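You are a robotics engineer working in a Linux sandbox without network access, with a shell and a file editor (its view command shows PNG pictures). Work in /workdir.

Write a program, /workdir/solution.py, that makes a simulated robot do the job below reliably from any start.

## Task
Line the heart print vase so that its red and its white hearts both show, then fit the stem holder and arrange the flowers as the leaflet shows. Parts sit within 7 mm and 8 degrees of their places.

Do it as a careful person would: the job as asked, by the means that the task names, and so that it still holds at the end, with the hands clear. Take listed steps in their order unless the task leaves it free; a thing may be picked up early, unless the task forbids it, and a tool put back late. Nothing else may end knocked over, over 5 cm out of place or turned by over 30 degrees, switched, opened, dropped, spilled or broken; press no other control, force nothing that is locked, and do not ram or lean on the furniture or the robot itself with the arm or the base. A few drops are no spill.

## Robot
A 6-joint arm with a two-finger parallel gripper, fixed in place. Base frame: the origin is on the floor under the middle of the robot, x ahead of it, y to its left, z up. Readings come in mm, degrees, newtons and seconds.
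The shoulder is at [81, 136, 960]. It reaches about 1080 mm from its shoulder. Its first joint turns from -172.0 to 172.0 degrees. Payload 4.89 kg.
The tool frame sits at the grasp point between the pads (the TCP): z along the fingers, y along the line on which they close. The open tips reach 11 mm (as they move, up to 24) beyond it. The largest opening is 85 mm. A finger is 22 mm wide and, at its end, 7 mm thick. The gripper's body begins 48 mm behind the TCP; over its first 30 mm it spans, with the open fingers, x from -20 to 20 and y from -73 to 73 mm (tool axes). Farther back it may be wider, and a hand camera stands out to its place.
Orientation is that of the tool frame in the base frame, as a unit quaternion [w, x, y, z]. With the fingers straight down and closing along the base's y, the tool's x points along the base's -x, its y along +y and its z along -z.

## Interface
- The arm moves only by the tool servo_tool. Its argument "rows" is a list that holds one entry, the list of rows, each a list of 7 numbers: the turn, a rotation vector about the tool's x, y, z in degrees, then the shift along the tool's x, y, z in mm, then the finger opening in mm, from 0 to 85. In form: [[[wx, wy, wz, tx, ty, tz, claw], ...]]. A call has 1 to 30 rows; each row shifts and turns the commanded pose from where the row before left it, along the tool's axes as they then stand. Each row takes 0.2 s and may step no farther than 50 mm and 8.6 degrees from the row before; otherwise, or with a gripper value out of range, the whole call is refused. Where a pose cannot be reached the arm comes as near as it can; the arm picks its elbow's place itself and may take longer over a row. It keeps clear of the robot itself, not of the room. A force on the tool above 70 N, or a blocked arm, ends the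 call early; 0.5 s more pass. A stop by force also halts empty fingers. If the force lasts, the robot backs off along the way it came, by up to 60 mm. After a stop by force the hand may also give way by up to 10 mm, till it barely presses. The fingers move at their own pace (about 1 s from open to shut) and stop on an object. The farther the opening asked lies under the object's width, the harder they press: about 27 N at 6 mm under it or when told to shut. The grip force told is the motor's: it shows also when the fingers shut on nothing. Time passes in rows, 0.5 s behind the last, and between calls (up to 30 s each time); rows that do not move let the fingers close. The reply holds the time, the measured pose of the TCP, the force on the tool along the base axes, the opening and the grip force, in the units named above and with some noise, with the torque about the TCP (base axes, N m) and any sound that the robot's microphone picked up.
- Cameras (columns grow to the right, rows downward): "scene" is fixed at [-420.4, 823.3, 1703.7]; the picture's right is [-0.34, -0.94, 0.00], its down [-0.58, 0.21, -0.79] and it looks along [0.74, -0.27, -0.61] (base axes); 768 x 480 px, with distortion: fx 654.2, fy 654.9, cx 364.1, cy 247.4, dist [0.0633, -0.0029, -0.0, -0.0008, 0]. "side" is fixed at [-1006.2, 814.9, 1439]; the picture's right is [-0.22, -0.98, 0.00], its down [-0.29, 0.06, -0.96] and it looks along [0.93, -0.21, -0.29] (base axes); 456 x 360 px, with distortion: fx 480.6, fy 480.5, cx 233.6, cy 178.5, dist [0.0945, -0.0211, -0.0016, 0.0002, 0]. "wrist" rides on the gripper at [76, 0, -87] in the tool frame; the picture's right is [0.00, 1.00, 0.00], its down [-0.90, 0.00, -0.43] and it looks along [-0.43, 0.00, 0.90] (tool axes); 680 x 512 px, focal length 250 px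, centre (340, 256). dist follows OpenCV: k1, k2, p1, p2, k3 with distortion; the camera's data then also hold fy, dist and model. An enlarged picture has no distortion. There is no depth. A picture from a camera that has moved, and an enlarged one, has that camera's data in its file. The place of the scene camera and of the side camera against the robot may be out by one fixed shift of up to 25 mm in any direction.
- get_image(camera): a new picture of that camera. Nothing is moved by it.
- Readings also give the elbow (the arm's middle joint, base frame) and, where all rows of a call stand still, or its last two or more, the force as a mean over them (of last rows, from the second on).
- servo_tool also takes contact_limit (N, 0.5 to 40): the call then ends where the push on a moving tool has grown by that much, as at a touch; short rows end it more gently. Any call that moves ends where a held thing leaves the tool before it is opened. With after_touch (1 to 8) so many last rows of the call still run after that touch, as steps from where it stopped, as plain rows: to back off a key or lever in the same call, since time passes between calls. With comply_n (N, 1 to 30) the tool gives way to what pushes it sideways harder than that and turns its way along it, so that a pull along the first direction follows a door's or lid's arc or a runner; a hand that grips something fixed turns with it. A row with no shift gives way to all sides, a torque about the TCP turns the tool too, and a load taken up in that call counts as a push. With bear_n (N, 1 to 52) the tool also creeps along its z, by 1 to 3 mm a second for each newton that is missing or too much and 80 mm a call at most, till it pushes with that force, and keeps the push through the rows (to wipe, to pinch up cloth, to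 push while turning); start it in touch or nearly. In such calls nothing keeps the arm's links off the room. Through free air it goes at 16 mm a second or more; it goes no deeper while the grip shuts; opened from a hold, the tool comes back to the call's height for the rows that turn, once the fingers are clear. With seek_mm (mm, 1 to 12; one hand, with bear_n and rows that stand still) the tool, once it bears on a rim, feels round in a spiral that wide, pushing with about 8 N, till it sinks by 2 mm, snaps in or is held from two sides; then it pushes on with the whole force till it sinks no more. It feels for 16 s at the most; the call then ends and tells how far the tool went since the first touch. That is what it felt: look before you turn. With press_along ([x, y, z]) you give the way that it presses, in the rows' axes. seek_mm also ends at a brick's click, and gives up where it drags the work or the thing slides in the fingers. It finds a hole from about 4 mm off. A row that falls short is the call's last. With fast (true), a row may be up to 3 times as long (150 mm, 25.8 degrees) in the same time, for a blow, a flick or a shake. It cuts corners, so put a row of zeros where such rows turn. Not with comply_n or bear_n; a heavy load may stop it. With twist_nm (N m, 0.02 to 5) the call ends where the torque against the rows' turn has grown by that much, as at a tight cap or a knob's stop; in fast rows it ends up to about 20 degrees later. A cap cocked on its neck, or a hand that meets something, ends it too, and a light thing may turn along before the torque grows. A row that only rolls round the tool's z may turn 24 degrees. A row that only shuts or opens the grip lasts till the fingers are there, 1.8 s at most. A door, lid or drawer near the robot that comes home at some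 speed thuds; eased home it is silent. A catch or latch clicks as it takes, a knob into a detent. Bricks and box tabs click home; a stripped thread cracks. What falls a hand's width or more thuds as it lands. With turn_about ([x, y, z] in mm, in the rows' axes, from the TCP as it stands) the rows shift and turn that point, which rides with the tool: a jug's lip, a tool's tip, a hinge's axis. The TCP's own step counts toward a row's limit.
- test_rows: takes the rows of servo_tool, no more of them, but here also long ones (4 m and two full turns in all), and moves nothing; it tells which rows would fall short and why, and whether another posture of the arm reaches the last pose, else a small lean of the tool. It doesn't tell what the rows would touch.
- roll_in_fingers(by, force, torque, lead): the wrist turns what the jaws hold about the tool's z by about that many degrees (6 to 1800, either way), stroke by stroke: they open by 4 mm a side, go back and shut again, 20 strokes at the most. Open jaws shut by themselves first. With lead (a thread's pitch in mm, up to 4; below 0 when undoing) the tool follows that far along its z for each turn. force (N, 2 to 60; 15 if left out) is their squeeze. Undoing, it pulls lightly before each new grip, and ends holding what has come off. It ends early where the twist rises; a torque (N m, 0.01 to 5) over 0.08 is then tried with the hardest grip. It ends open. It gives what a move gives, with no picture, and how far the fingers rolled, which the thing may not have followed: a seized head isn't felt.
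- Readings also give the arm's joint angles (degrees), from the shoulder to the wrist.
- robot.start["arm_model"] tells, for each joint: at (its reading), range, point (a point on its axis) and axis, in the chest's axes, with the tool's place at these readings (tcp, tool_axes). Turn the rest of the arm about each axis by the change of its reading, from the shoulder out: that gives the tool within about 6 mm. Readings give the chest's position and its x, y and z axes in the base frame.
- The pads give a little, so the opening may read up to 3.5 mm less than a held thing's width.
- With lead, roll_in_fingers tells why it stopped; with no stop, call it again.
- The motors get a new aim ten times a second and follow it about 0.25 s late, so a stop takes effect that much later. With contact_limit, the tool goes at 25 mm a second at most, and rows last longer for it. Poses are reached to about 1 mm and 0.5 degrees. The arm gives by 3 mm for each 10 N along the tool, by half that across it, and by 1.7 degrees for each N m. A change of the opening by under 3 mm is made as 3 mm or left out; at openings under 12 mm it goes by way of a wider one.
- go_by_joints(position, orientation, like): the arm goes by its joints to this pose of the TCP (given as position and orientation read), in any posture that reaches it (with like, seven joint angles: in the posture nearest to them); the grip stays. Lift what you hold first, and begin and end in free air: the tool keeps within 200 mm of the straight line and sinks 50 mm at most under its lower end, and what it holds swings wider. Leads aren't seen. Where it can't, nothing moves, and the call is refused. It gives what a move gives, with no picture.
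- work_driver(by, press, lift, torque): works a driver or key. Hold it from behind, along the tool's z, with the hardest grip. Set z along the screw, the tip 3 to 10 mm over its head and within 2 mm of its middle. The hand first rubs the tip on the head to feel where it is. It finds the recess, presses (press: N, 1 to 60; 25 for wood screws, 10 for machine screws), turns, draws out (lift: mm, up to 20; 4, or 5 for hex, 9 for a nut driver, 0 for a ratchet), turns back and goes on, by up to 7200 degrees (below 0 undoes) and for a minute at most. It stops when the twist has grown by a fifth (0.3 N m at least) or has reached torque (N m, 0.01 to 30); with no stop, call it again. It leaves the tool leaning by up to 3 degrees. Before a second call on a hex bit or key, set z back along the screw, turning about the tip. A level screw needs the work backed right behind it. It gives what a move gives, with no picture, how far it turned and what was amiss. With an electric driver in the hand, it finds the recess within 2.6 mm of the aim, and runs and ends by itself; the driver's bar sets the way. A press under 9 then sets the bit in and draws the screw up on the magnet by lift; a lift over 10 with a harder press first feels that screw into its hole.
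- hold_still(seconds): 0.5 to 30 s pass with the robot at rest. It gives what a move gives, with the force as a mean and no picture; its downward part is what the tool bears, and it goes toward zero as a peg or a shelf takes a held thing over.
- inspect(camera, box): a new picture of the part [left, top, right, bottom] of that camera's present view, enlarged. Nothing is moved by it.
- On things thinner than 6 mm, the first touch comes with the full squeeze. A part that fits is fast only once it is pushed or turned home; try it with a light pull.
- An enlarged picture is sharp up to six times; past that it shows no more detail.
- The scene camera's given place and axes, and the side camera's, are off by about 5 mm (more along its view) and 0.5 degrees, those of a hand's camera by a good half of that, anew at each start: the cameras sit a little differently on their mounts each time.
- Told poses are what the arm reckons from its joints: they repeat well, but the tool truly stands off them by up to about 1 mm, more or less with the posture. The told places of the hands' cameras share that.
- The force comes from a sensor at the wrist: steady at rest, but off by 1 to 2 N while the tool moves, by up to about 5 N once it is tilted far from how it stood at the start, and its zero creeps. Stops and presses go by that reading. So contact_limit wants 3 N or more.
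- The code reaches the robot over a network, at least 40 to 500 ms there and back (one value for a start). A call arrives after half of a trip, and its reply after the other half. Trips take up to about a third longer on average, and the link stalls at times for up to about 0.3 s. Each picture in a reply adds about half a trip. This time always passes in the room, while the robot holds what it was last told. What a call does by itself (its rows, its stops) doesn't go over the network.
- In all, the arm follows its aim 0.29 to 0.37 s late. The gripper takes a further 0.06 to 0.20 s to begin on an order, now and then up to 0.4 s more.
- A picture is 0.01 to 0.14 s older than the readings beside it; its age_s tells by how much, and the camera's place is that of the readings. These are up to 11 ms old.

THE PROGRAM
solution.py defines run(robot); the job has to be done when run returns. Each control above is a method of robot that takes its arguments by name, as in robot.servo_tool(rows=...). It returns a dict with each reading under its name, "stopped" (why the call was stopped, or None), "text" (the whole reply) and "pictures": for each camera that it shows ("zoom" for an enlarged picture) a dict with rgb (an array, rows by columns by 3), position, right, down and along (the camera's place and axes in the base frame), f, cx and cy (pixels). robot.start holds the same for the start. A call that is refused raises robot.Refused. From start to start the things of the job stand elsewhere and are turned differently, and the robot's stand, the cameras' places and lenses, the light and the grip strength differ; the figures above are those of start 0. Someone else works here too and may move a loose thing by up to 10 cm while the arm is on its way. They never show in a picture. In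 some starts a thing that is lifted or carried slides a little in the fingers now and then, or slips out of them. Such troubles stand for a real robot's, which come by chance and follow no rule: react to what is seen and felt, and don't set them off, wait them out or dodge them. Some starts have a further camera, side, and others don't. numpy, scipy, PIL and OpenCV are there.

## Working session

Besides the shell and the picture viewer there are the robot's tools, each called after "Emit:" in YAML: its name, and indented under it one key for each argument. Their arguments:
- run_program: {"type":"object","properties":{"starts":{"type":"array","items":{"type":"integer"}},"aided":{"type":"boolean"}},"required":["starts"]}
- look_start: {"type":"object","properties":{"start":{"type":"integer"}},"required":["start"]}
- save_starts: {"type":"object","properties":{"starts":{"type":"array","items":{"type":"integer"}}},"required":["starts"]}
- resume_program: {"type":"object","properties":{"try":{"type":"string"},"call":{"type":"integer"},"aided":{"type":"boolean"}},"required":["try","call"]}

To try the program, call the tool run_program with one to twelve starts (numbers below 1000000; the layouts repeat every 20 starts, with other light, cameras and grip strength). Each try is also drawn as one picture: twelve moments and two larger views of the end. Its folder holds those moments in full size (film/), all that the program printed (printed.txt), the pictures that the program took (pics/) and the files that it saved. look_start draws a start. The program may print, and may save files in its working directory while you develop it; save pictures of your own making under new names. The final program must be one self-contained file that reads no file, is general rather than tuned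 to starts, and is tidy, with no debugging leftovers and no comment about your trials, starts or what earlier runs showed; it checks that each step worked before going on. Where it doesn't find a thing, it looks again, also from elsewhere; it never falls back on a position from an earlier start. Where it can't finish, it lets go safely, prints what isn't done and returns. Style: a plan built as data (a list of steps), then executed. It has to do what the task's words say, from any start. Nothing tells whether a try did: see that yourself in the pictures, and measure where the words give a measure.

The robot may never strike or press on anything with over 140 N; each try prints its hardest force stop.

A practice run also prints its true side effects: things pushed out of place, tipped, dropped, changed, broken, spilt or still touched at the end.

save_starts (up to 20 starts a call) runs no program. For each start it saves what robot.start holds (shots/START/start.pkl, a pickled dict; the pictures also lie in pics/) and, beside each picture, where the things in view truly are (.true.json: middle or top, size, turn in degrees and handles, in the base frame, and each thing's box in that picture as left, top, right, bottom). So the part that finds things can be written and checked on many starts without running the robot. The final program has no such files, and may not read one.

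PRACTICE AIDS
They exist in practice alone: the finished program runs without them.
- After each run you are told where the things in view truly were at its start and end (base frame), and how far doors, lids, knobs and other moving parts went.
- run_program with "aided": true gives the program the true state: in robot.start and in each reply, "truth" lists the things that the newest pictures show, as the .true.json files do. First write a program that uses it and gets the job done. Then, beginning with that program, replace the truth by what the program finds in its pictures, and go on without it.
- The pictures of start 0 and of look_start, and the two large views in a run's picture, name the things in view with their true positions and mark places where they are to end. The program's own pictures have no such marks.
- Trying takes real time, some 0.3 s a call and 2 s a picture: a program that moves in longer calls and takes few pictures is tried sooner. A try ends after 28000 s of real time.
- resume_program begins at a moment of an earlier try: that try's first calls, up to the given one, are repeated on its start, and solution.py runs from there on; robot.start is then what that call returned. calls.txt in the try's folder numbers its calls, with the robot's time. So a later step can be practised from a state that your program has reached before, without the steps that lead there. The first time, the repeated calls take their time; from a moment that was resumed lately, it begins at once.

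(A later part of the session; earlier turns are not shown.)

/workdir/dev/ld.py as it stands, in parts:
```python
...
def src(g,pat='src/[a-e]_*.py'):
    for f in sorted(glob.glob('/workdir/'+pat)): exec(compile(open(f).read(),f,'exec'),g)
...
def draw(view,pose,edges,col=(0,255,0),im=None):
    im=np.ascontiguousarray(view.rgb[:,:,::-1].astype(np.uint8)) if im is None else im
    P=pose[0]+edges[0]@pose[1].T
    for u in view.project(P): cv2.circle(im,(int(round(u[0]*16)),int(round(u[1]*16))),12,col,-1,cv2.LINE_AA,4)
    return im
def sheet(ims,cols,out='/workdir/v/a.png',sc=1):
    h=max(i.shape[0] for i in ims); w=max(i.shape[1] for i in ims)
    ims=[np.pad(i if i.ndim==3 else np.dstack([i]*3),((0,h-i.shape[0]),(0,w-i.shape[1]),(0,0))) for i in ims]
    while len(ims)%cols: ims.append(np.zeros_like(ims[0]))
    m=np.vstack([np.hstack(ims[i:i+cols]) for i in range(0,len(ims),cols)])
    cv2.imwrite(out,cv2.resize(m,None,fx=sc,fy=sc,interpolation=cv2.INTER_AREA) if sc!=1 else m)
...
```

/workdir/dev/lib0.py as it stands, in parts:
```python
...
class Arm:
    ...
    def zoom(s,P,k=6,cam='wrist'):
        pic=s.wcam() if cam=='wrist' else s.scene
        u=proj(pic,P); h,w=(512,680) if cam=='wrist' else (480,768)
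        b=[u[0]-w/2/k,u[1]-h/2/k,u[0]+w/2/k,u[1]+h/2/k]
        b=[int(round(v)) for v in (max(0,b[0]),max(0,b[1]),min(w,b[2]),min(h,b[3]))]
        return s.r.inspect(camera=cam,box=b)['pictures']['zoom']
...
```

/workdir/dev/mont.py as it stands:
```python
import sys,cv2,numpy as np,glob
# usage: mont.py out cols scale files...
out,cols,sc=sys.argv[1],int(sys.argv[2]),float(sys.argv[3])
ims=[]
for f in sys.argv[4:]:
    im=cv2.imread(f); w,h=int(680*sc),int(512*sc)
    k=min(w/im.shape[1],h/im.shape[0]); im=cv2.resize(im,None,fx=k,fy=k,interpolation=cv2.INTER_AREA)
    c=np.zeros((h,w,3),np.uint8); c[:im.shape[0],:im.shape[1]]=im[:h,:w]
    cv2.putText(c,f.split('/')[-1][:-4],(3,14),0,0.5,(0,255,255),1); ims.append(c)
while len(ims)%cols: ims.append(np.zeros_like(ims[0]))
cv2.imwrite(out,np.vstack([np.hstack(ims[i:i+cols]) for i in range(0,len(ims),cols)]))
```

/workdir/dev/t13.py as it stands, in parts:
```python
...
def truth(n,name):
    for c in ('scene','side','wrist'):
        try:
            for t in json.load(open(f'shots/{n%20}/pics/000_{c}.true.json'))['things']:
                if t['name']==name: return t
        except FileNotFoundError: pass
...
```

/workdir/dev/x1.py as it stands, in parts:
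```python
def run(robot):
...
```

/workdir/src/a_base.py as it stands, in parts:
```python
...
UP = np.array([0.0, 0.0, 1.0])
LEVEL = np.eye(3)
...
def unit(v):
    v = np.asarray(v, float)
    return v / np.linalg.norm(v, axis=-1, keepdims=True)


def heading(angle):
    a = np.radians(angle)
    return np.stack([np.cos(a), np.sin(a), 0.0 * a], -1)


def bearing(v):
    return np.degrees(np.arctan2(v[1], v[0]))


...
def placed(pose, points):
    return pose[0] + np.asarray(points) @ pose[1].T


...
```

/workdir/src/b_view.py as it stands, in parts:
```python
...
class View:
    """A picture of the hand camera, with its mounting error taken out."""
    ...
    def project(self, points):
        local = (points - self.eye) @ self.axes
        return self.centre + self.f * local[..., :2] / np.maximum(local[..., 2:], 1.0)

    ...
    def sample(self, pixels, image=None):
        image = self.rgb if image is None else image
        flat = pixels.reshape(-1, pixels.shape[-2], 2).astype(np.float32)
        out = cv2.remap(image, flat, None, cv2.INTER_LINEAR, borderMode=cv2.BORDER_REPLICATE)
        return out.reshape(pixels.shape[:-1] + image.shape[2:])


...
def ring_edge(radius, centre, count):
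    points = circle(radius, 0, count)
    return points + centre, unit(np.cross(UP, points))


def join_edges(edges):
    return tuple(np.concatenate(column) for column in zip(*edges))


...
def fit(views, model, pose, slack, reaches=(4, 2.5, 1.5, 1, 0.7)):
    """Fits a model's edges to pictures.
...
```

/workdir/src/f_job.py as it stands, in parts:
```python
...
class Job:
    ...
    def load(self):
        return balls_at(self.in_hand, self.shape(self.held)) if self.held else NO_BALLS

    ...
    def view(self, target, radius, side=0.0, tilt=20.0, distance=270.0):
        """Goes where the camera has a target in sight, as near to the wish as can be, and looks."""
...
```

View /workdir/start0/pics/000_scene.png

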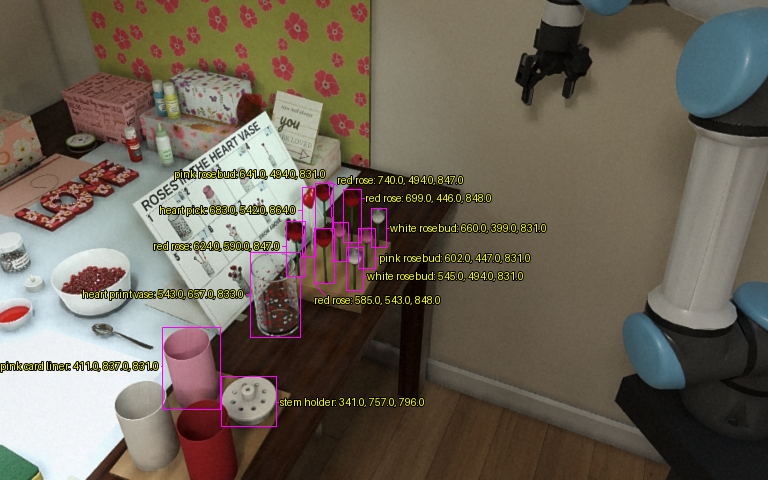

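```bash
cd /workdir && ls -lt v | tail -40; ls pics | head; ls runs/002_start8 runs/002_start8/pics | head -40
```

```text
total 13840
-rw-r--r-- 1 agent agent 1130229 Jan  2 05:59 a.png
-rw-r--r-- 1 agent agent 1383716 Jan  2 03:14 b.png
-rw-r--r-- 1 agent agent 2243853 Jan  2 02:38 m4.png
-rw-r--r-- 1 agent agent 2309870 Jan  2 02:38 m3.png
-rw-r--r-- 1 agent agent 2447817 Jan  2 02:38 m2.png
-rw-r--r-- 1 agent agent 2350605 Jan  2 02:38 m1.png
-rw-r--r-- 1 agent agent 2297941 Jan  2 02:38 m0.png
runs/002_start8:
calls.txt
film
film.png
pics
printed.txt
solution.py

runs/002_start8/pics:
000_scene.json
000_scene.png
000_side.json
000_side.png
000_wrist.json
000_wrist.png
001_zoom.json
001_zoom.png
002_zoom.json
002_zoom.png
003_zoom.json
003_zoom.png
004_zoom.json
004_zoom.png
005_zoom.json
005_zoom.png
006_zoom.json
006_zoom.png
007_zoom.json
007_zoom.png
```

```bash
cd /workdir && python3 dev/mont.py v/a.png 4 0.5 runs/002_start8/pics/0*_zoom.png; ls runs/002_start8/pics/*zoom.png | wc -l; cat runs/002_start8/solution.py | head -60
```

```text
7
def run(robot):
    robot.inspect(camera='scene', box=[380,30,720,370])
    robot.inspect(camera='scene', box=[430,50,570,180])
    robot.inspect(camera='scene', box=[540,130,690,260])
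    robot.inspect(camera='scene', box=[400,120,520,250])
    robot.inspect(camera='scene', box=[480,170,620,330])
    robot.inspect(camera='scene', box=[160,80,350,260])
    robot.inspect(camera='scene', box=[340,200,570,440])
```

View /workdir/v/a.png

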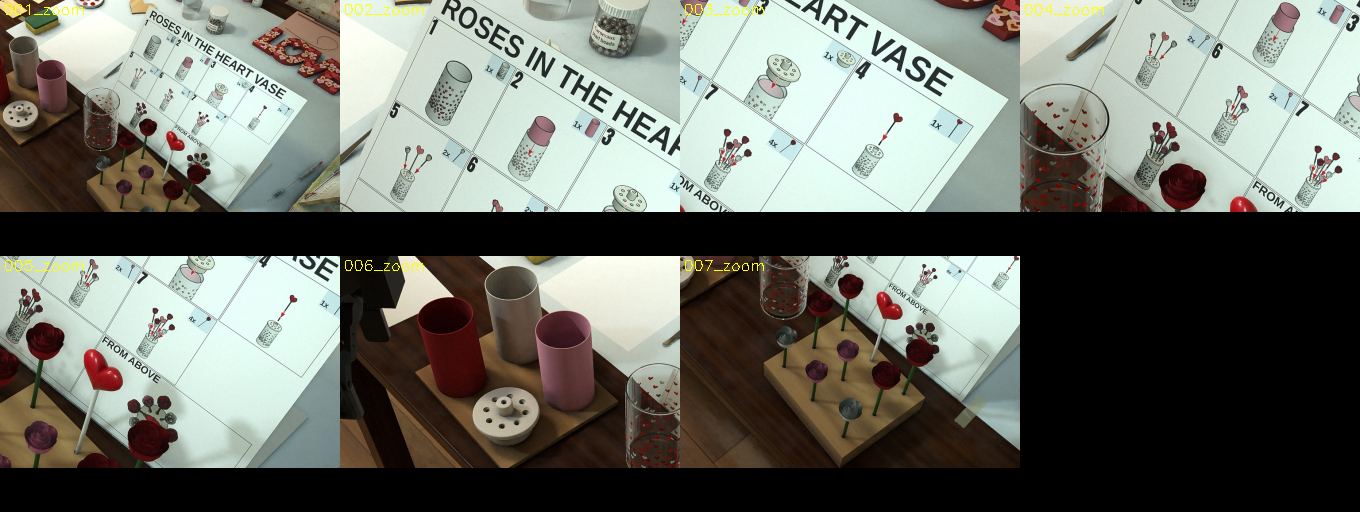

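```bash
cd /workdir && ls runs/020_start3/film | head -20; python3 - <<'P'
import sys; sys.path.insert(0,'dev')
from t13 import *
t=truth(3,'leaflet') or None
print(t)
for c in ('scene',):
    print([x['name'] for x in json.load(open(f'shots/3/pics/000_{c}.true.json'))['things']])
P
```

```text
00_0s.png
01_18s.png
02_43s.png
03_60s.png
04_99s.png
05_118s.png
06_153s.png
07_181s.png
08_226s.png
09_267s.png
10_332s.png
11_386s.png
None
['heart print vase', 'pink card liner', 'stem holder', 'heart pick', 'red rose', 'white rosebud', 'red rose', 'pink rosebud', 'red rose', 'white rosebud', 'red rose', 'pink rosebud', 'red card liner']
```

```bash
cd /workdir && cat runs/020_start4/log.txt | sed -n 1,140p | cut -c1-210
```

```text
  1                                           get_image 
=== step 0 survey [] after call 1 wall 1s cpu 0s
       > route [ 560.  350. 1160.] 
  2    3.0 travel<overview<survey             7 [ 559.6  350.3 1160.1] F [-0.4 -0.1 -0.1] g 85.3 0.1  
  3        look<overview<survey               inspect [97, 34, 538, 366]
       > route [ 424.  506. 1160.] 
  4    6.1 travel<overview<survey             6 [ 424.4  505.4 1159.7] F [-0.2 -0.4 -0.3] g 85.3 0.0  
  5        look<overview<survey               inspect [145, 59, 553, 367]
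       > route [ 247.  612. 1160.] 
  6    9.0 travel<overview<survey             6 [ 247.2  611.1 1160.9] F [ 0.3 -0.2  0.2] g 85.3 0.0  
  7        look<overview<survey               inspect [123, 7, 600, 365]
       > heart_print 0.30 
       > heart_print 0.28 
       > heart_print 0.29 
       > heart_print 0.23 
       > heart_print 0.23 
       > heart_print 0.27 
       > find_block [649.5 487.8 763. ] yaw -54 w0.45 p0.39 w0.41 r0.39 p0.33 r0.35 r0.28 h0.00 r0.22 (2.2s)
       > fit liner_edges [381.3 835.8 892.9] d[-0.2 -0.  -1.1] turn[-0.1 -0.1 -0. ] q=0.89 
       > fit liner_edges [292.9 923.2 891.4] d[-0.6  1.4 -2.6] turn[ 0.  -0.2  0. ] q=0.80 
       > fit liner_edges [485.  677.  896.6] d[-0.5 -2.8  2.6] turn[ 0.2  0.1 -0. ] q=0.59 
       > fit liner_edges [285.6 708.6 892.7] d[ 0.1  0.8 -1.3] turn[-0.1  0.1 -0. ] q=0.47 
       > fit liner_edges [217.6 846.5 891.4] d[-1.9  0.7 -2.6] turn[0. 0. 0.] q=0.86 
       > fit liner_edges [319.9 687.  895.2] d[ 0.3 -0.8  1.2] turn[-0.1 -0.   0. ] q=0.45 
       > fit liner_edges [674.5 546.8 893.5] d[-1.1  1.  -0.5] turn[ 0.   0.1 -0. ] q=0.40 
       > fit liner_edges [356.9 953.2 894.5] d[1.3 1.4 0.5] turn[0.1 0.1 0. ] q=0.25 
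       > route [247. 742. 982.] 
  8   16.1 travel<view<survey                 8 [247.7 743.2 982.2] F [-0.7 -0.1  0. ] g 85.3 0.1  
  9        look<view<survey                   inspect [270, 167, 402, 267]
       > route [300. 744. 963.] 
 10   19.5 travel<view<survey                 8 [300.2 743.5 962.7] F [-0.4 -0.3  0.3] g 85.3 0.0  
 11        look<view<survey                   inspect [265, 160, 421, 277]
       > route [341. 684. 983.] 
 12   22.6 travel<view<survey                 7 [340.9 683.2 983.1] F [0.6 0.1 0.1] g 85.3 0.1  
 13        look<view<survey                   inspect [273, 175, 399, 270]
       > route [241. 673. 932.] 
 14   26.1 travel<view<survey                 9 [241.  673.4 931. ] F [ 0.5 -0.2  0.7] g 85.3 0.2  
 15        look<view<survey                   inspect [271, 176, 419, 288]
       > fit holder_edges [306.6 762.8 804.8] d[ 0.5 -0.4  0.8] turn[-0.2  0.4  0. ] q=0.97 
       > fit holder_edges [307.8 761.9 805.2] d[ 0.3 -0.7  1.2] turn[-0.5  0.2 -0.1] q=0.97 
       > fit holder_edges [309.1 761.4 804.7] d[ 0.2 -0.4  0.7] turn[-0.4 -0.1  0. ] q=0.99 
       > fit holder_edges [307.7 762.2 804.2] d[ 0.2 -0.3  0.2] turn[-0.2  0.3  0.7] q=0.98 
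       > calibrate mount [-0.   0.7  0.5] [-0.2 -0.  -0. ] holder [308.5 763.3 805.1] err 0.11 (0.5s)
=== step 1 line_vase [] after call 15 wall 44s cpu 5s
       > route [ 441.  612. 1031.] 
 16   29.6 travel<view<find                   6 [ 440.7  611.1 1031.4] F [-0.4 -0.3  0. ] g 85.3 0.1  
 17        look<view<find                     inspect [235, 139, 468, 314]
       > heart_print 0.30 
       > fit vase_edges [479.4 665.8 905.6] d[-0.1 -0.   0.6] turn[-0.  0. -0.] q=0.56 
       > fit vase_edges [480.8 668.1 905.6] d[-0.1 -0.7  0.6] turn[0. 0. 0.] q=0.71 
       > heart_print 0.22 
       > route [ 354.  776. 1020.] 
 18   32.4 travel<view<find                   5 [ 353.2  775.8 1019.7] F [-0.3 -0.5  0.6] g 85.3 0.2  
 19        look<view<find                     inspect [225, 123, 478, 314]
       > fit liner_edges [382.2 838.3 892.3] d[ 0.6  2.4 -1.7] turn[-0.1  0.   0. ] q=0.60 
       > fit liner_edges [382.7 839.4 894.6] d[-1.  -1.   0.6] turn[-0.3  0.1 -0. ] q=0.91 
       > route [379. 834. 941.] 
 20   34.8 travel<pick<line_vase              3 [378.5 833.9 941.1] F [-0.2 -0.8  0.1] g 85.3 0.1  
 21        look<pick<line_vase                inspect [210, 87, 468, 281]
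       > fit liner_edges [382.5 839.7 895.3] d[-0.3  0.3  1.3] turn[0.  0.1 0. ] q=0.97 
       > fit liner_edges [383.5 840.4 894.1] d[-0.6 -0.4  0.1] turn[-0.2  0.2  0. ] q=0.71 
 22   38.7 feel<pick<line_vase                10 [378.6 834.2 895.8] F [ 0.3 -0.3  0.5] g 85.3 0.0  
 23        look<pick<line_vase                inspect [182, 107, 497, 344]
       > fit liner_edges [382.8 839.8 895.4] d[0.3 0.1 1.4] turn[-0.  0.  0.] q=0.98 
       > fit liner_edges [384.1 840.7 894.8] d[-0.5 -2.   0.8] turn[-0.2  0.3  0. ] q=0.69 
 24   40.7 settle<pick<line_vase              1 [378.5 833.7 896.7] F [ 0.1 -0.8  0.2] g 85.3 0.1  
 25   42.8 grip<pick<line_vase                3 [378.4 833.7 897.2] F [0.1 0.  2.6] g 70.8 5.5  
 26   45.1 pick<line_vase                     6 [378.5 833.3 946.7] F [-0.1 -0.1 -0.4] g 70.8 4.8  
       > route [ 472.  684. 1102.] [ 476.  662. 1058.] 
 27   48.3 travel<line_vase                   8 [ 476.3  661.2 1058. ] F [0.  0.3 0.9] g 70.8 4.4  
 28        look<see_held_part<line_vase       inspect [179, 102, 499, 343]
       > fit liner_edges [ 480.5  667.9 1056.3] d[-0.4  0.7  0. ] turn[-0.2  0.4  0.1] q=0.85 
       > fit liner_edges [ 480.4  667.9 1056.4] d[-0.5  0.7  0.1] turn[-0.1  0.4  2.5] q=0.85 
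       > see_held_part in hand [-6.4  0.6  4.8] axis [-24.7  -0.2 -51.7] | at [ 480.4  667.9 1056.4] mid [ 480.4  667.9 1056.4] true [([480.0, 668.0, 992.0], -46.0, 1, [928.0, 1056.0])] 
 29   50.2 settle<line_vase                   1 [ 478.1  660.9 1038.6] F [ 0.1 -0.5  0.6] g 70.8 4.5  
 30   52.1 feel<line_vase                     9 [ 478.1  661.1 1034.6] F [-0.5  0.   0.9] g 70.8 4.5 stopped in row 4: the force on the tool changed by as much as was aske 
 31   53.4 line_vase                          1 [ 478.2  661.4 1044.6] F [ 0.1  0.2 -0.1] g 70.8 4.8  
 32   54.6 settle<line_vase                   1 [ 479.2  661.  1039.3] F [0.3 0.  0. ] g 70.8 4.7  
 33   56.5 feel<line_vase                     9 [ 479.3  660.9 1034.5] F [0.2 0.2 1.2] g 70.8 4.8 stopped in row 4: the force on the tool changed by as much as was aske 
 34   57.8 line_vase                          1 [ 479.1  660.9 1044.5] F [ 0.2 -0.1 -0.3] g 70.8 4.4  
 35   59.0 settle<line_vase                   1 [ 479.3  662.3 1039.3] F [-0.1 -0.4  1.3] g 70.8 4.0  
 36   61.1 feel<line_vase                     9 [ 479.6  663.  1034.1] F [-0.3  0.   1.2] g 70.3 4.5 stopped in row 5: the force on the tool changed by as much as was aske 
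 37   62.4 line_vase                          1 [ 479.6  662.9 1044.3] F [ 0.1 -0.5 -0.2] g 70.8 4.7  
 38   63.7 settle<line_vase                   1 [ 477.4  662.6 1039.2] F [0.1 0.  0.4] g 70.8 4.8  
 39   65.7 feel<line_vase                     9 [ 477.3  662.2 1033.3] F [ 0.  -0.1  0.9] g 70.8 4.3 stopped in row 5: the force on the tool changed by as much as was aske 
 40   67.0 line_vase                          1 [ 477.4  662.3 1043.5] F [-0.2 -0.2  0.3] g 70.8 4.7  
 41   68.2 settle<line_vase                   1 [ 477.1  661.4 1039.4] F [ 0.4 -0.3  0.7] g 70.8 4.6  
 42   70.2 feel<line_vase                     9 [ 477.1  661.4 1033.5] F [0.3 0.  1.3] g 70.8 4.9 stopped in row 5: the force on the tool changed by as much as was aske 
 43   71.5 line_vase                          1 [ 476.9  661.6 1043.3] F [ 0.1 -0.5  0. ] g 70.8 4.8  
 44   72.7 settle<line_vase                   1 [ 477.5  659.3 1038.8] F [0.4 0.4 0.7] g 70.8 3.6  
 45   74.7 feel<line_vase                     9 [ 477.8  659.6 1033.8] F [ 0.4 -0.3  1.3] g 70.8 4.8 stopped in row 5: the force on the tool changed by as much as was aske 
 46   76.0 line_vase                          1 [ 477.6  659.6 1043.9] F [0.1 0.1 0.5] g 70.8 4.9  
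 47   77.2 settle<line_vase                   1 [ 478.7  659.3 1039.4] F [ 0.1 -0.5  0.5] g 70.8 4.8  
 48   79.2 feel<line_vase                     9 [ 478.8  659.9 1033.4] F [ 0.  -0.1  0.7] g 70.8 4.6 stopped in row 5: the force on the tool changed by as much as was aske 
 49   80.5 line_vase                          1 [ 478.8  659.8 1043.8] F [ 0.2 -0.2  0.1] g 70.8 4.6  
 50   81.8 settle<line_vase                   1 [ 481.2  661.3 1038.7] F [0.4 0.2 0.4] g 70.8 4.9  
 51   83.7 feel<line_vase                     9 [ 481.   661.1 1033.5] F [-0.2 -0.2  1. ] g 70.8 5.2 stopped in row 5: the force on the tool changed by as much as was aske 
 52   85.0 line_vase                          1 [ 481.2  661.3 1043. ] F [-0.2  0.1 -0.3] g 70.8 4.3  
 53   86.3 settle<line_vase                   1 [ 480.6  663.6 1039.2] F [ 0.2 -0.4  0.5] g 70.8 4.0  
 54   88.3 feel<line_vase                     9 [ 480.7  663.1 1033.1] F [ 0.4 -0.6  0.9] g 70.8 4.4 stopped in row 6: the force on the tool changed by as much as was aske 
 55   89.6 line_vase                          1 [ 480.5  663.2 1043.4] F [-0.2 -0.7 -0.1] g 70.8 5.0  
 56   90.9 settle<line_vase                   1 [ 477.5  664.  1039. ] F [ 0.6 -0.4  0.6] g 70.8 4.5  
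 57   92.8 feel<line_vase                     9 [ 477.5  664.7 1033. ] F [-0.2  0.   1.3] g 70.8 4.7 stopped in row 5: the force on the tool changed by as much as was aske 
 58   94.1 line_vase                          1 [ 477.7  664.5 1042.7] F [ 0.  -0.1  0.5] g 70.8 4.8  
 59   95.4 settle<line_vase                   1 [ 476.1  663.3 1039.7] F [0.1 0.1 0.1] g 70.8 5.0  
 60   97.5 feel<line_vase                     9 [ 476.2  663.  1032.7] F [ 0.  -0.6  0.7] g 70.8 4.3 stopped in row 5: the force on the tool changed by as much as was aske 
 61   98.7 line_vase                          1 [ 476.2  663.2 1043.1] F [ 0.7 -0.3 -0.5] g 70.8 4.2  
 62  100.1 settle<line_vase                   1 [ 475.7  661.1 1038.7] F [ 0.  -0.3  0.6] g 70.8 4.4  
 63  101.3 settle<line_vase                   1 [ 474.7  661.6 1039.7] F [ 0.3 -0.1  0.4] g 70.8 4.6  
 64  102.6 settle<line_vase                   1 [ 475.2  660.5 1038.6] F [ 0.1 -0.2  0.5] g 70.8 4.3  
 65  105.4 feel<line_vase                     9 [ 475.4  661.1 1019.1] F [0.4 0.2 0.7] g 70.8 4.7  
 66  110.3 feel<line_vase                     19 [474.3 660.1 927.5] F [0.7 0.4 1. ] g 70.8 4.5  
 67  112.4 grip<let_go<line_vase              3 [474.3 660.1 927.5] F [ 0.4 -0.2  0.8] g 85.3 0.1  
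 68  114.3 let_go<line_vase                   4 [474.3 660.1 978.2] F [ 0.3  0.1 -0.1] g 85.3 0.1  
=== step 2 fit_holder [] after call 68 wall 257s cpu 6s
       > route [ 442.  614. 1031.] 
 69  115.9 travel<view<find                   2 [ 442.   615.  1031.8] F [ 0.8 -0.1  0.8] g 85.3 0.1  
 70        look<view<find                     inspect [232, 137, 467, 313]
       > heart_print 0.26 
       > fit vase_edges [480.6 667.9 905.4] d[-0.2 -0.2  0.4] turn[ 0.1  0.1 -0. ] q=0.75 
       > fit vase_edges [480.1 669.5 905.5] d[-0.5  0.   0.5] turn[0.  0.1 0. ] q=0.76 
       > heart_print 0.11 
 71        look<fit_holder                    inspect [263, 148, 432, 275]
       > fit liner_outline [479.2 666.6 899.5] d[-1.6 -1.5  1.5] turn[-0.1  0.3 -0. ] q=0.82 
       > route [284. 702. 961.] 
 72  119.3 travel<view<find                   5 [283.3 701.4 959. ] F [ 0.8 -0.2  0.3] g 85.3 0.0  
 73        look<view<find                     inspect [272, 169, 416, 277]
       > fit holder_edges [308.2 763.3 805.3] d[-0.2 -0.   1.3] turn[-0.1  0.1  0. ] q=0.98 
       > fit holder_edges [308.2 763.3 805.3] d[-0.  -1.4  1.3] turn[-0.1  0.1 -0. ] q=0.98 
       > route [303. 755. 879.] 
 74  121.8 travel<pick<fit_holder             3 [302.9 754.3 879.8] F [0.3 0.2 1.2] g 45.1 0.1  
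 75        look<pick<fit_holder               inspect [259, 145, 421, 267]
       > fit holder_edges [308.3 763.8 805.2] d[0.1 0.5 1.2] turn[-0.   0.  -0.1] q=0.99 
       > fit holder_edges [308.3 763.8 805.2] d[ 0.3 -0.9  1.2] turn[-0.1  0.1 -0. ] q=0.98 
 76  124.0 settle<pick<fit_holder             1 [303.2 754.8 879.6] F [ 0.5 -0.5  0.8] g 45.1 0.1  
 77  127.0 feel<pick<fit_holder               10 [303.2 755.3 834.1] F [0.8 0.1 1.1] g 45.1 0.0  
 78        look<pick<fit_holder               inspect [241, 179, 438, 328]
       > fit holder_edges [308.6 763.8 805.3] d[0.3 0.  1.3] turn[-0. -0. -0.] q=0.93 
       > fit holder_edges [308.7 763.8 805.2] d[-0.2 -0.5  1.2] turn[-0.1  0.   3.7] q=0.91 
 79  130.8 grip<pick<fit_holder               3 [303.2 755.3 834.1] F [ 0.8 -0.4  0.7] g 21.2 38.6  
```

```bash
cd /workdir && grep -n "see_held_part" runs/020_start*/log.txt | grep inspect; ls runs/020_start4/pics | head -50 | tr '\n' ' '; grep -n "stem holder\|vase" runs/020_start4/printed.txt | head
```

```text
runs/020_start10/log.txt:72: 29        look<see_held_part<line_vase       inspect [177, 102, 506, 350]
runs/020_start10/log.txt:116: 53        look<see_held_part<fit_holder      inspect [234, 177, 446, 337]
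runs/020_start3/log.txt:71: 28        look<see_held_part<line_vase       inspect [176, 102, 494, 341]
runs/020_start3/log.txt:114: 51        look<see_held_part<fit_holder      inspect [234, 175, 438, 328]
runs/020_start4/log.txt:71: 28        look<see_held_part<line_vase       inspect [179, 102, 499, 343]
runs/020_start4/log.txt:145: 82        look<see_held_part<fit_holder      inspect [237, 175, 442, 329]
runs/020_start6/log.txt:71: 28        look<see_held_part<line_vase       inspect [177, 106, 491, 343]
runs/020_start6/log.txt:113: 50        look<see_held_part<fit_holder      inspect [234, 182, 433, 331]
runs/020_start7/log.txt:75: 32        look<see_held_part<line_vase       inspect [177, 104, 491, 341]
runs/020_start7/log.txt:115: 52        look<see_held_part<fit_holder      inspect [238, 179, 437, 328]
runs/020_start9/log.txt:73: 30        look<see_held_part<line_vase       inspect [180, 99, 505, 344]
runs/020_start9/log.txt:114: 51        look<see_held_part<fit_holder      inspect [238, 175, 446, 332]
000_scene.json 000_scene.png 000_side.json 000_side.png 000_wrist.json 000_wrist.png 001_wrist.json 001_wrist.png 003_zoom.json 003_zoom.png 006_zoom.json 006_zoom.png 008_zoom.json 008_zoom.png 011_zoom.json 011_zoom.png 013_zoom.json 013_zoom.png 016_zoom.json 016_zoom.png 018_zoom.json 018_zoom.png 021_zoom.json 021_zoom.png 023_zoom.json 023_zoom.png 026_zoom.json 026_zoom.png 028_zoom.json 028_zoom.png 035_zoom.json 035_zoom.png 087_zoom.json 087_zoom.png 089_zoom.json 089_zoom.png 091_zoom.json 091_zoom.png 093_zoom.json 093_zoom.png 097_zoom.json 097_zoom.png 103_zoom.json 103_zoom.png 114_zoom.json 114_zoom.png 117_zoom.json 117_zoom.png 119_zoom.json 119_zoom.png 
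```

```bash
cd /workdir && python3 - <<'P'
import glob,subprocess
fs=[]
for s in (3,4,9):
    z=sorted(glob.glob(f'runs/020_start{s}/pics/*zoom.png'))
    L=[l for l in open(f'runs/020_start{s}/log.txt') if ' inspect ' in l]
    assert len(z)==len(L)
    fs+=[f for f,l in zip(z,L) if 'see_held_part' in l]
print(fs)
subprocess.run(['python3','dev/mont.py','v/a.png','2','1']+fs[2:])
P
```

```text
['runs/020_start3/pics/034_zoom.png', 'runs/020_start3/pics/063_zoom.png', 'runs/020_start4/pics/035_zoom.png', 'runs/020_start4/pics/103_zoom.png', 'runs/020_start9/pics/037_zoom.png', 'runs/020_start9/pics/064_zoom.png']
```

View /workdir/v/a.png

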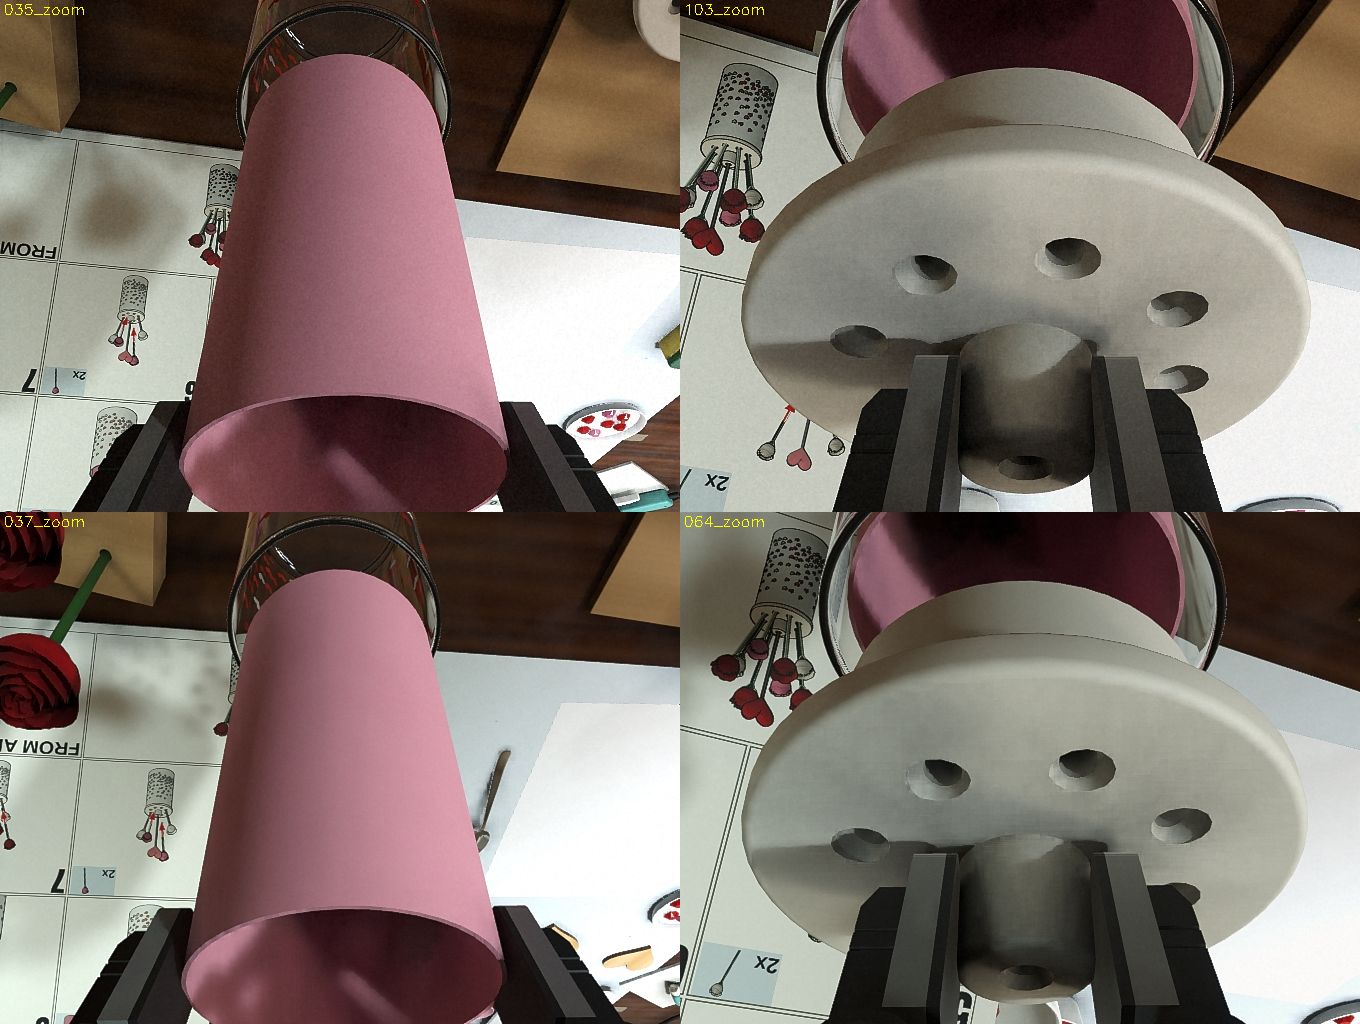

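```bash
cd /workdir && for s in 3 4 6 7 9 10; do echo == $s; awk '/=== step 2/,/=== step 3/' runs/020_start$s/log.txt | awk '/see_held_part in hand/,0' | cut -c1-150 | grep -v "^ *>.*route\|inspect" | head -14; done
```

```text
== 3
       > see_held_part in hand [ 3.8 -0.7 30.9] axis [-24.3   0.2 -51.9] | at [561.1 690.8 967.2] mid [561.1 690.8 967.2] true [([560.0, 691.0, 959.0]
 52   76.5 settle<fit_holder                  2 [557.  683.5 975.7] F [-1.3  0.2  1. ] g 21.1 28.8  
 53   79.1 feel<fit_holder                    9 [557.  683.8 956.3] F [-1.3  0.4  1.4] g 21.1 28.1  
 54   80.0 settle<fit_holder                  1 [556.1 683.6 952.2] F [-1.3  0.   1.5] g 21.1 28.5  
 55   82.1 feel<fit_holder                    7 [556.2 683.8 945. ] F [-1.  -0.1  1. ] g 21.1 28.1 stopped in row 7: the force on the tool changed by 
 56   99.5 seek<fit_holder                    2 [554.  678.8 939.5] F [1.4 1.5 7.1] g 21.1 28.3  
 57  101.9 grip<let_go<fit_holder             3 [554.  679.  939.5] F [-0.9  0.   1.3] g 45.6 0.1  
 58  103.5 let_go<fit_holder                  4 [554.  679.1 980.4] F [-1.6  0.3  1.2] g 45.6 0.1  
 59  105.0 travel<view<find                   3 [ 516.9  636.  1065.9] F [-0.6 -0.2  1.1] g 85.3 0.0  
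       > fit holder_edges [559.3 688.4 912.1] d[ 0.2  0.8 -0. ] turn[ 0. -0. -2.] q=0.29 
       > fit holder_edges [561.9 691.5 912. ] d[ 1.4  0.1 -0.1] turn[ 0.1 -0.1 -0.3] q=0.94 
=== step 3 plant ['heart pick', None] after call 60 wall 275s cpu 10s
== 4
       > see_held_part in hand [ 3.4  0.8 30.8] axis [-24.7   0.1 -51.7] | at [479.7 670.6 965.7] mid [479.7 670.6 965.7] true [([480.0, 670.0, 956.0]
 83  140.3 settle<fit_holder                  2 [476.  657.3 975.1] F [ 1.  -0.2 -0.3] g 21.2 39.0  
 84  143.2 feel<fit_holder                    9 [476.4 657.5 954.5] F [ 0.2 -0.2  0. ] g 21.2 39.4  
 85  144.5 settle<fit_holder                  1 [476.8 660.1 952.3] F [ 0.8 -0.4 -0.4] g 21.2 38.9  
 86  146.6 feel<fit_holder                    7 [476.9 660.4 946.6] F [ 0.1 -0.5  0.4] g 21.2 39.1 stopped in row 6: the force on the tool changed by 
 87  164.2 seek<fit_holder                    2 [476.7 661.  940.9] F [-1.9 -2.2  6.7] g 21.2 38.1  
 88  166.8 grip<let_go<fit_holder             3 [476.4 660.8 940.8] F [0.6 0.1 0.6] g 45.1 0.0  
 89  168.7 let_go<fit_holder                  4 [477.4 661.5 983. ] F [0.9 0.  0.2] g 45.1 0.2  
 90  170.4 travel<view<find                   3 [ 441.4  616.7 1067.2] F [-0.1  0.   0.3] g 85.3 0.0  
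       > fit holder_edges [479.3 668.9 913.1] d[-0.6 -1.5  1.7] turn[0.1 0.  3.1] q=0.97 
       > fit holder_edges [479.4 669.1 912.8] d[-0.3 -2.   1.4] turn[-0.1 -0.  -1.1] q=0.96 
=== step 3 plant ['heart pick', None] after call 91 wall 360s cpu 10s
== 6
       > see_held_part in hand [ 3.2 -0.2 31.4] axis [-24.2  -0.1 -51.9] | at [538.8 664.4 964.5] mid [538.8 664.4 964.5] true [([538.0, 663.0, 957.0]
 51   77.8 settle<fit_holder                  1 [533.8 653.5 975.5] F [-1.7  0.7  0.1] g 21.6 42.5  
 52   78.7 settle<fit_holder                  1 [534.  652.2 973.9] F [-1.4  0.3  0.3] g 21.6 42.6  
 53   79.7 settle<fit_holder                  1 [533.5 653.4 974.8] F [-1.2  0.7 -0.2] g 21.6 42.4  
 54   82.2 feel<fit_holder                    9 [534.2 654.  955.4] F [-1.5  0.8  0. ] g 21.6 42.1  
 55   83.1 settle<fit_holder                  1 [533.9 654.7 951.7] F [-1.4  0.3  0.3] g 21.6 41.9  
 56   85.2 feel<fit_holder                    7 [534.  653.8 943.5] F [-1.3 -0.4  1.5] g 21.6 42.1 stopped in row 7: the force on the tool changed by 
 57  102.5 seek<fit_holder                    2 [533.3 649.8 940.3] F [-0.7  3.6  9. ] g 21.2 42.1  
 58  105.1 grip<let_go<fit_holder             3 [533.2 649.9 940.3] F [-1.5  0.5  1.2] g 45.3 0.0  
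 59  106.7 let_go<fit_holder                  4 [532.4 649.1 980.2] F [-1.   0.6  0.6] g 45.3 0.0  
 60  108.0 travel<view<find                   3 [ 495.2  607.6 1066.7] F [-1.2  1.2  0.3] g 85.1 0.0  
       > fit holder_edges [537.1 659.9 911.4] d[-0.2  0.1  0.4] turn[ 0.   0.  -1.7] q=0.25 
       > fit holder_edges [537.9 664.5 911.6] d[ 0.7 -0.7  0.6] turn[ 0.1 -0.1 -0.8] q=0.93 
=== step 3 plant ['heart pick', None] after call 61 wall 272s cpu 9s
== 7
       > see_held_part in hand [ 3.2 -0.1 30.2] axis [-24.2   0.2 -52. ] | at [528.3 685.5 966.6] mid [528.3 685.5 966.6] true [([528.0, 684.0, 959.0]
 53   72.1 settle<fit_holder                  2 [525.9 678.5 973.8] F [ 0.6 -0.2  0.1] g 21.2 25.4  
 54   74.6 feel<fit_holder                    9 [525.9 679.1 954.4] F [ 0.8 -0.1  0.5] g 21.2 25.4  
 55   75.5 settle<fit_holder                  1 [522.9 675.6 950.9] F [ 0.2 -0.1  0.1] g 21.2 25.1  
 56   76.4 settle<fit_holder                  1 [523.2 675.8 950.6] F [ 0.1 -0.1  0. ] g 21.2 25.0  
 57   78.3 feel<fit_holder                    7 [524.2 676.6 944.2] F [ 0.7 -0.3  0.6] g 21.2 25.9 stopped in row 7: the force on the tool changed by 
 58   95.6 seek<fit_holder                    2 [528.  680.9 939.9] F [-4.1 -1.1  8.6] g 21.2 25.0  
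 59   98.4 grip<let_go<fit_holder             3 [527.8 680.7 939.9] F [0.  0.4 0.1] g 45.6 0.0  
 60   99.9 let_go<fit_holder                  4 [529.  681.1 981.4] F [ 0.6 -0.5  1. ] g 45.6 0.0  
 61  101.4 travel<view<find                   3 [ 489.9  638.  1066.9] F [ 0.  -0.1  0.7] g 85.2 0.0  
       > fit holder_edges [530.9 690.  910.3] d[-0.5 -0.3 -1. ] turn[-0.   0.1 -0.9] q=0.41 
       > fit holder_edges [529.1 687.5 911.3] d[ 1.  -0.2 -0.1] turn[-0.  -0.  -0.5] q=0.89 
=== step 3 plant ['heart pick', None] after call 62 wall 282s cpu 9s
== 9
       > see_held_part in hand [ 2.3  0.4 30.7] axis [-23.9   0.4 -52.1] | at [552.  660.2 965.7] mid [552.  660.2 965.7] true [([553.0, 660.0, 957.0]
 52   85.6 settle<fit_holder                  2 [549.1 651.  973.7] F [-0.1 -0.2 -0.3] g 21.6 28.3  
 53   88.3 feel<fit_holder                    9 [549.8 651.2 953.8] F [ 0.7 -0.2  0.1] g 21.6 28.4  
 54   89.5 settle<fit_holder                  1 [547.9 649.7 951.1] F [-0.2 -1.  -0.5] g 21.6 28.4  
 55   91.3 feel<fit_holder                    7 [548.  649.6 946.2] F [ 0.3 -0.3  0.5] g 21.6 28.3 stopped in row 6: the force on the tool changed by 
 56  108.9 seek<fit_holder                    2 [548.2 649.2 944.7] F [1.2 0.6 7.6] g 21.1 27.6  
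 57  110.1 settle<fit_holder                  1 [547.2 649.9 946.5] F [ 0.4 -1.  -1. ] g 21.1 28.0  
 58  111.2 settle<fit_holder                  1 [548.6 650.2 950.3] F [ 0.4 -0.5 -1.5] g 21.1 28.1  
 59  112.3 settle<fit_holder                  1 [548.1 649.3 951.1] F [ 0.1 -0.6 -1.2] g 21.1 28.4  
 60  114.3 feel<fit_holder                    7 [547.9 649.  944.9] F [-0.2 -0.5  0.6] g 21.1 27.8 stopped in row 6: the force on the tool changed by 
 61  131.9 seek<fit_holder                    2 [548.  648.9 944.1] F [ 0.  -0.5  6.5] g 21.1 27.9  
 62  133.1 settle<fit_holder                  1 [548.5 650.1 946.6] F [ 0.1 -0.4 -0.7] g 21.1 28.1  
 63  134.2 settle<fit_holder                  1 [548.4 650.1 951.4] F [ 0.2 -0.3 -1. ] g 21.1 27.8  
 64  135.3 settle<fit_holder                  1 [548.4 650.1 951.4] F [ 0.5 -0.3 -0.9] g 21.1 27.8  
== 10
       > see_held_part in hand [ 2.3  0.1 30.5] axis [-24.2   0.2 -51.9] | at [480. 692. 967.] mid [480. 692. 967.] true [([481.0, 691.0, 958.0], -35.
 54   79.3 settle<fit_holder                  2 [477.3 679.7 974.4] F [-0.7  1.3 -1.6] g 21.1 39.9  
 55   81.9 feel<fit_holder                    9 [477.3 680.4 955. ] F [-0.1  1.5 -1.7] g 21.1 39.4  
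 56   82.8 settle<fit_holder                  1 [476.6 681.6 951.8] F [-0.7  0.8 -1. ] g 21.1 39.9  
 57   85.2 feel<fit_holder                    7 [476.7 681.7 941.4] F [-0.9  1.2  0.3] g 21.1 39.6 stopped in row 7: the force on the tool changed by 
 58   87.0 grip<let_go<fit_holder             3 [476.6 681.8 941.5] F [-0.9  0.9 -0.7] g 45.6 0.1  
 59   88.6 let_go<fit_holder                  4 [476.3 680.9 986.5] F [-0.5  0.9 -0.3] g 45.6 0.1  
 60   90.0 travel<view<find                   3 [ 442.7  637.4 1068.9] F [-0.7  1.6 -0.2] g 85.2 0.0  
       > fit holder_edges [479.3 691.7 912.9] d[-0.6 -0.5  0.6] turn[-0.2  0.   0.2] q=0.95 
       > fit holder_edges [479.3 691.6 913.1] d[ 0.3 -0.4  0.8] turn[-0.  -0.  -0.2] q=0.94 
=== step 3 plant ['heart pick', None] after call 61 wall 193s cpu 9s
```

```bash
cd /workdir && cat > dev/t15.py <<'P'
import sys; sys.path.insert(0,'dev')
from ld import *
from t13 import truth
src(globals())
import re
def logged(run):
    z=sorted(glob.glob(f'runs/{run}/pics/*zoom.png')); L=[l for l in open(f'runs/{run}/log.txt') if ' inspect ' in l]
    return list(zip(z,L))
def mount_of(run):
    return pickle.load(open(f'runs/{run}/state1.pkl','rb'))[1]
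def lip(view,pose,r=41.0,b=1.5,z=-1.5):
    points,tangents=ring_edge(r,z*UP,90)
    sight=(placed(pose,points)-view.eye)@pose[1]
    across=b*unit(np.cross(sight,tangents))
    return join_edges([(points+across,tangents),(points-across,tangents)])
if __name__=='__main__':
  ims=[]
  for s in (3,4,6,7,9,10):
    run=f'020_start{s}'; m=mount_of(run); c=np.array(truth(s,'heart print vase')['centre'],float); c[2]=905
    out=[]
    for f,l in logged(run)[7:]:
        if len(out)>=1: break
        v=View(load(f),m,None)
        for model in (vase_edges,lip):
          for sz in (.5,5):
            p,q=fit([v],model,(c,LEVEL),(3,3,sz,.1,.1,.01),(2,1.2,.8,.6))
            out.append(f'{p[0]-c} {q:.2f}')
        u=v.project(c); im=cv2.resize(v.rgb[:,:,::-1].astype(np.uint8),None,fx=1,fy=1)
        ims.append(cv2.resize(cv2.getRectSubPix(draw(v,p,(lip(v,p)[0][::3],)),(280,220),tuple(map(float,u))),None,fx=2,fy=2))
    print(s,*out)
  sheet(ims,3)
P
python3 dev/t15.py
```

```text
3 [ 0.27 -0.94  1.22] 0.67 [-0.22 -1.54  2.23] 0.71 [-0.39 -0.05  0.34] 0.54 [-0.76 -0.36  1.14] 0.50
4 [-0.73 -0.69  1.94] 0.84 [-0.87 -0.9   2.24] 0.82 [-0.77 -1.22  2.76] 0.68 [-1.5  -1.95  4.01] 0.70
6 [-1.17 -0.4   1.42] 0.73 [-1.51 -0.91  2.17] 0.75 [-0.77 -0.11  1.75] 0.62 [-1.19 -0.61  2.47] 0.61
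7 [ 1.18  0.99 -1.63] 0.77 [ 1.41  1.2  -2.  ] 0.75 [-0.73 -0.7   1.23] 0.63 [-0.91 -0.89  1.56] 0.62
9 [-0.11  0.04  0.09] 0.78 [-0.12  0.04  0.09] 0.80 [-0.57 -0.53  1.27] 0.73 [-0.81 -0.79  1.73] 0.72
10 [-1.78 -0.84  2.16] 0.78 [-2.09 -1.23  2.79] 0.75 [ 0.76  0.86 -0.99] 0.49 [-0.99 -0.89  2.85] 0.59
```

View /workdir/v/a.png

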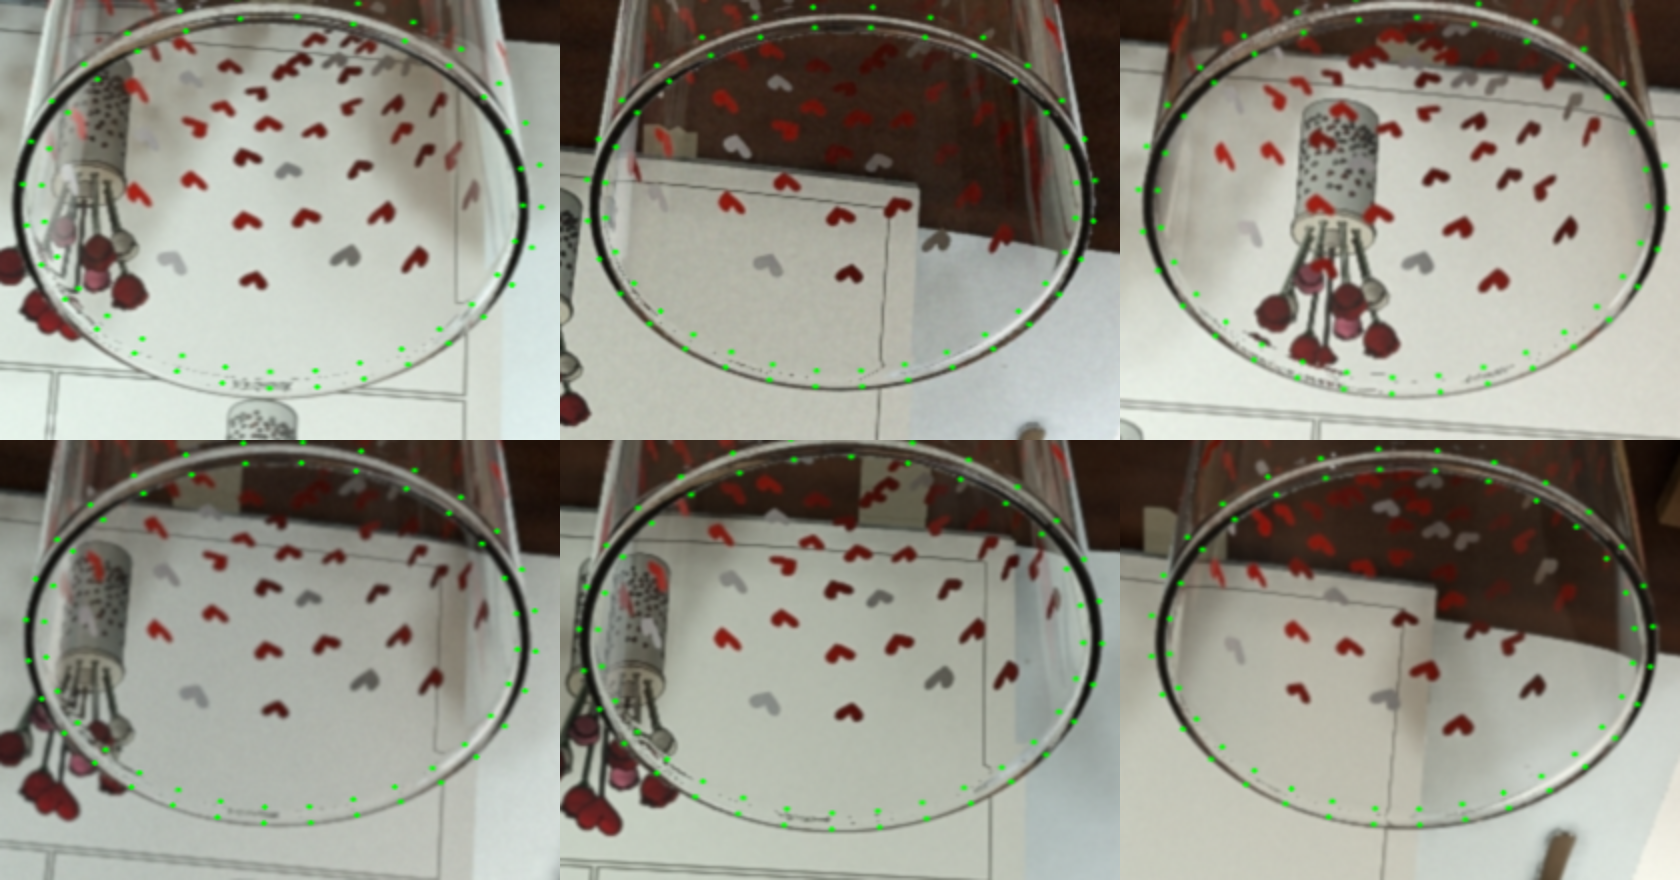

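```bash
cd /workdir && cat > dev/t16.py <<'P'
import sys; sys.path.insert(0,'dev')
from t15 import *
ims=[]
for s in (3,4,6,7,9,10):
    run=f'020_start{s}'; m=mount_of(run); c=np.array(truth(s,'heart print vase')['centre'],float); c[2]=905.8
    row=[]
    for f,l in [x for x in logged(run) if 'see_held_part<line' in x[1] or 'look<fit_holder' in x[1]]:
        v=View(load(f),m,None)
        a=bearing(v.eye-c)+np.arange(-180,180,.5); r=np.arange(34,48,.1)
        pts=c+r[:,None,None]*heading(a)[None]
        im=np.ascontiguousarray(v.sample(v.project(pts))[:,:,::-1].astype(np.uint8))
        for rr in (39.5,42.5): im[int(round((rr-34)/.1)),::12]=(0,255,0)
        row.append(im)
    ims+=row[:2]
sheet(ims,2)
P
python3 dev/t16.py
```

```text
(no output)
```

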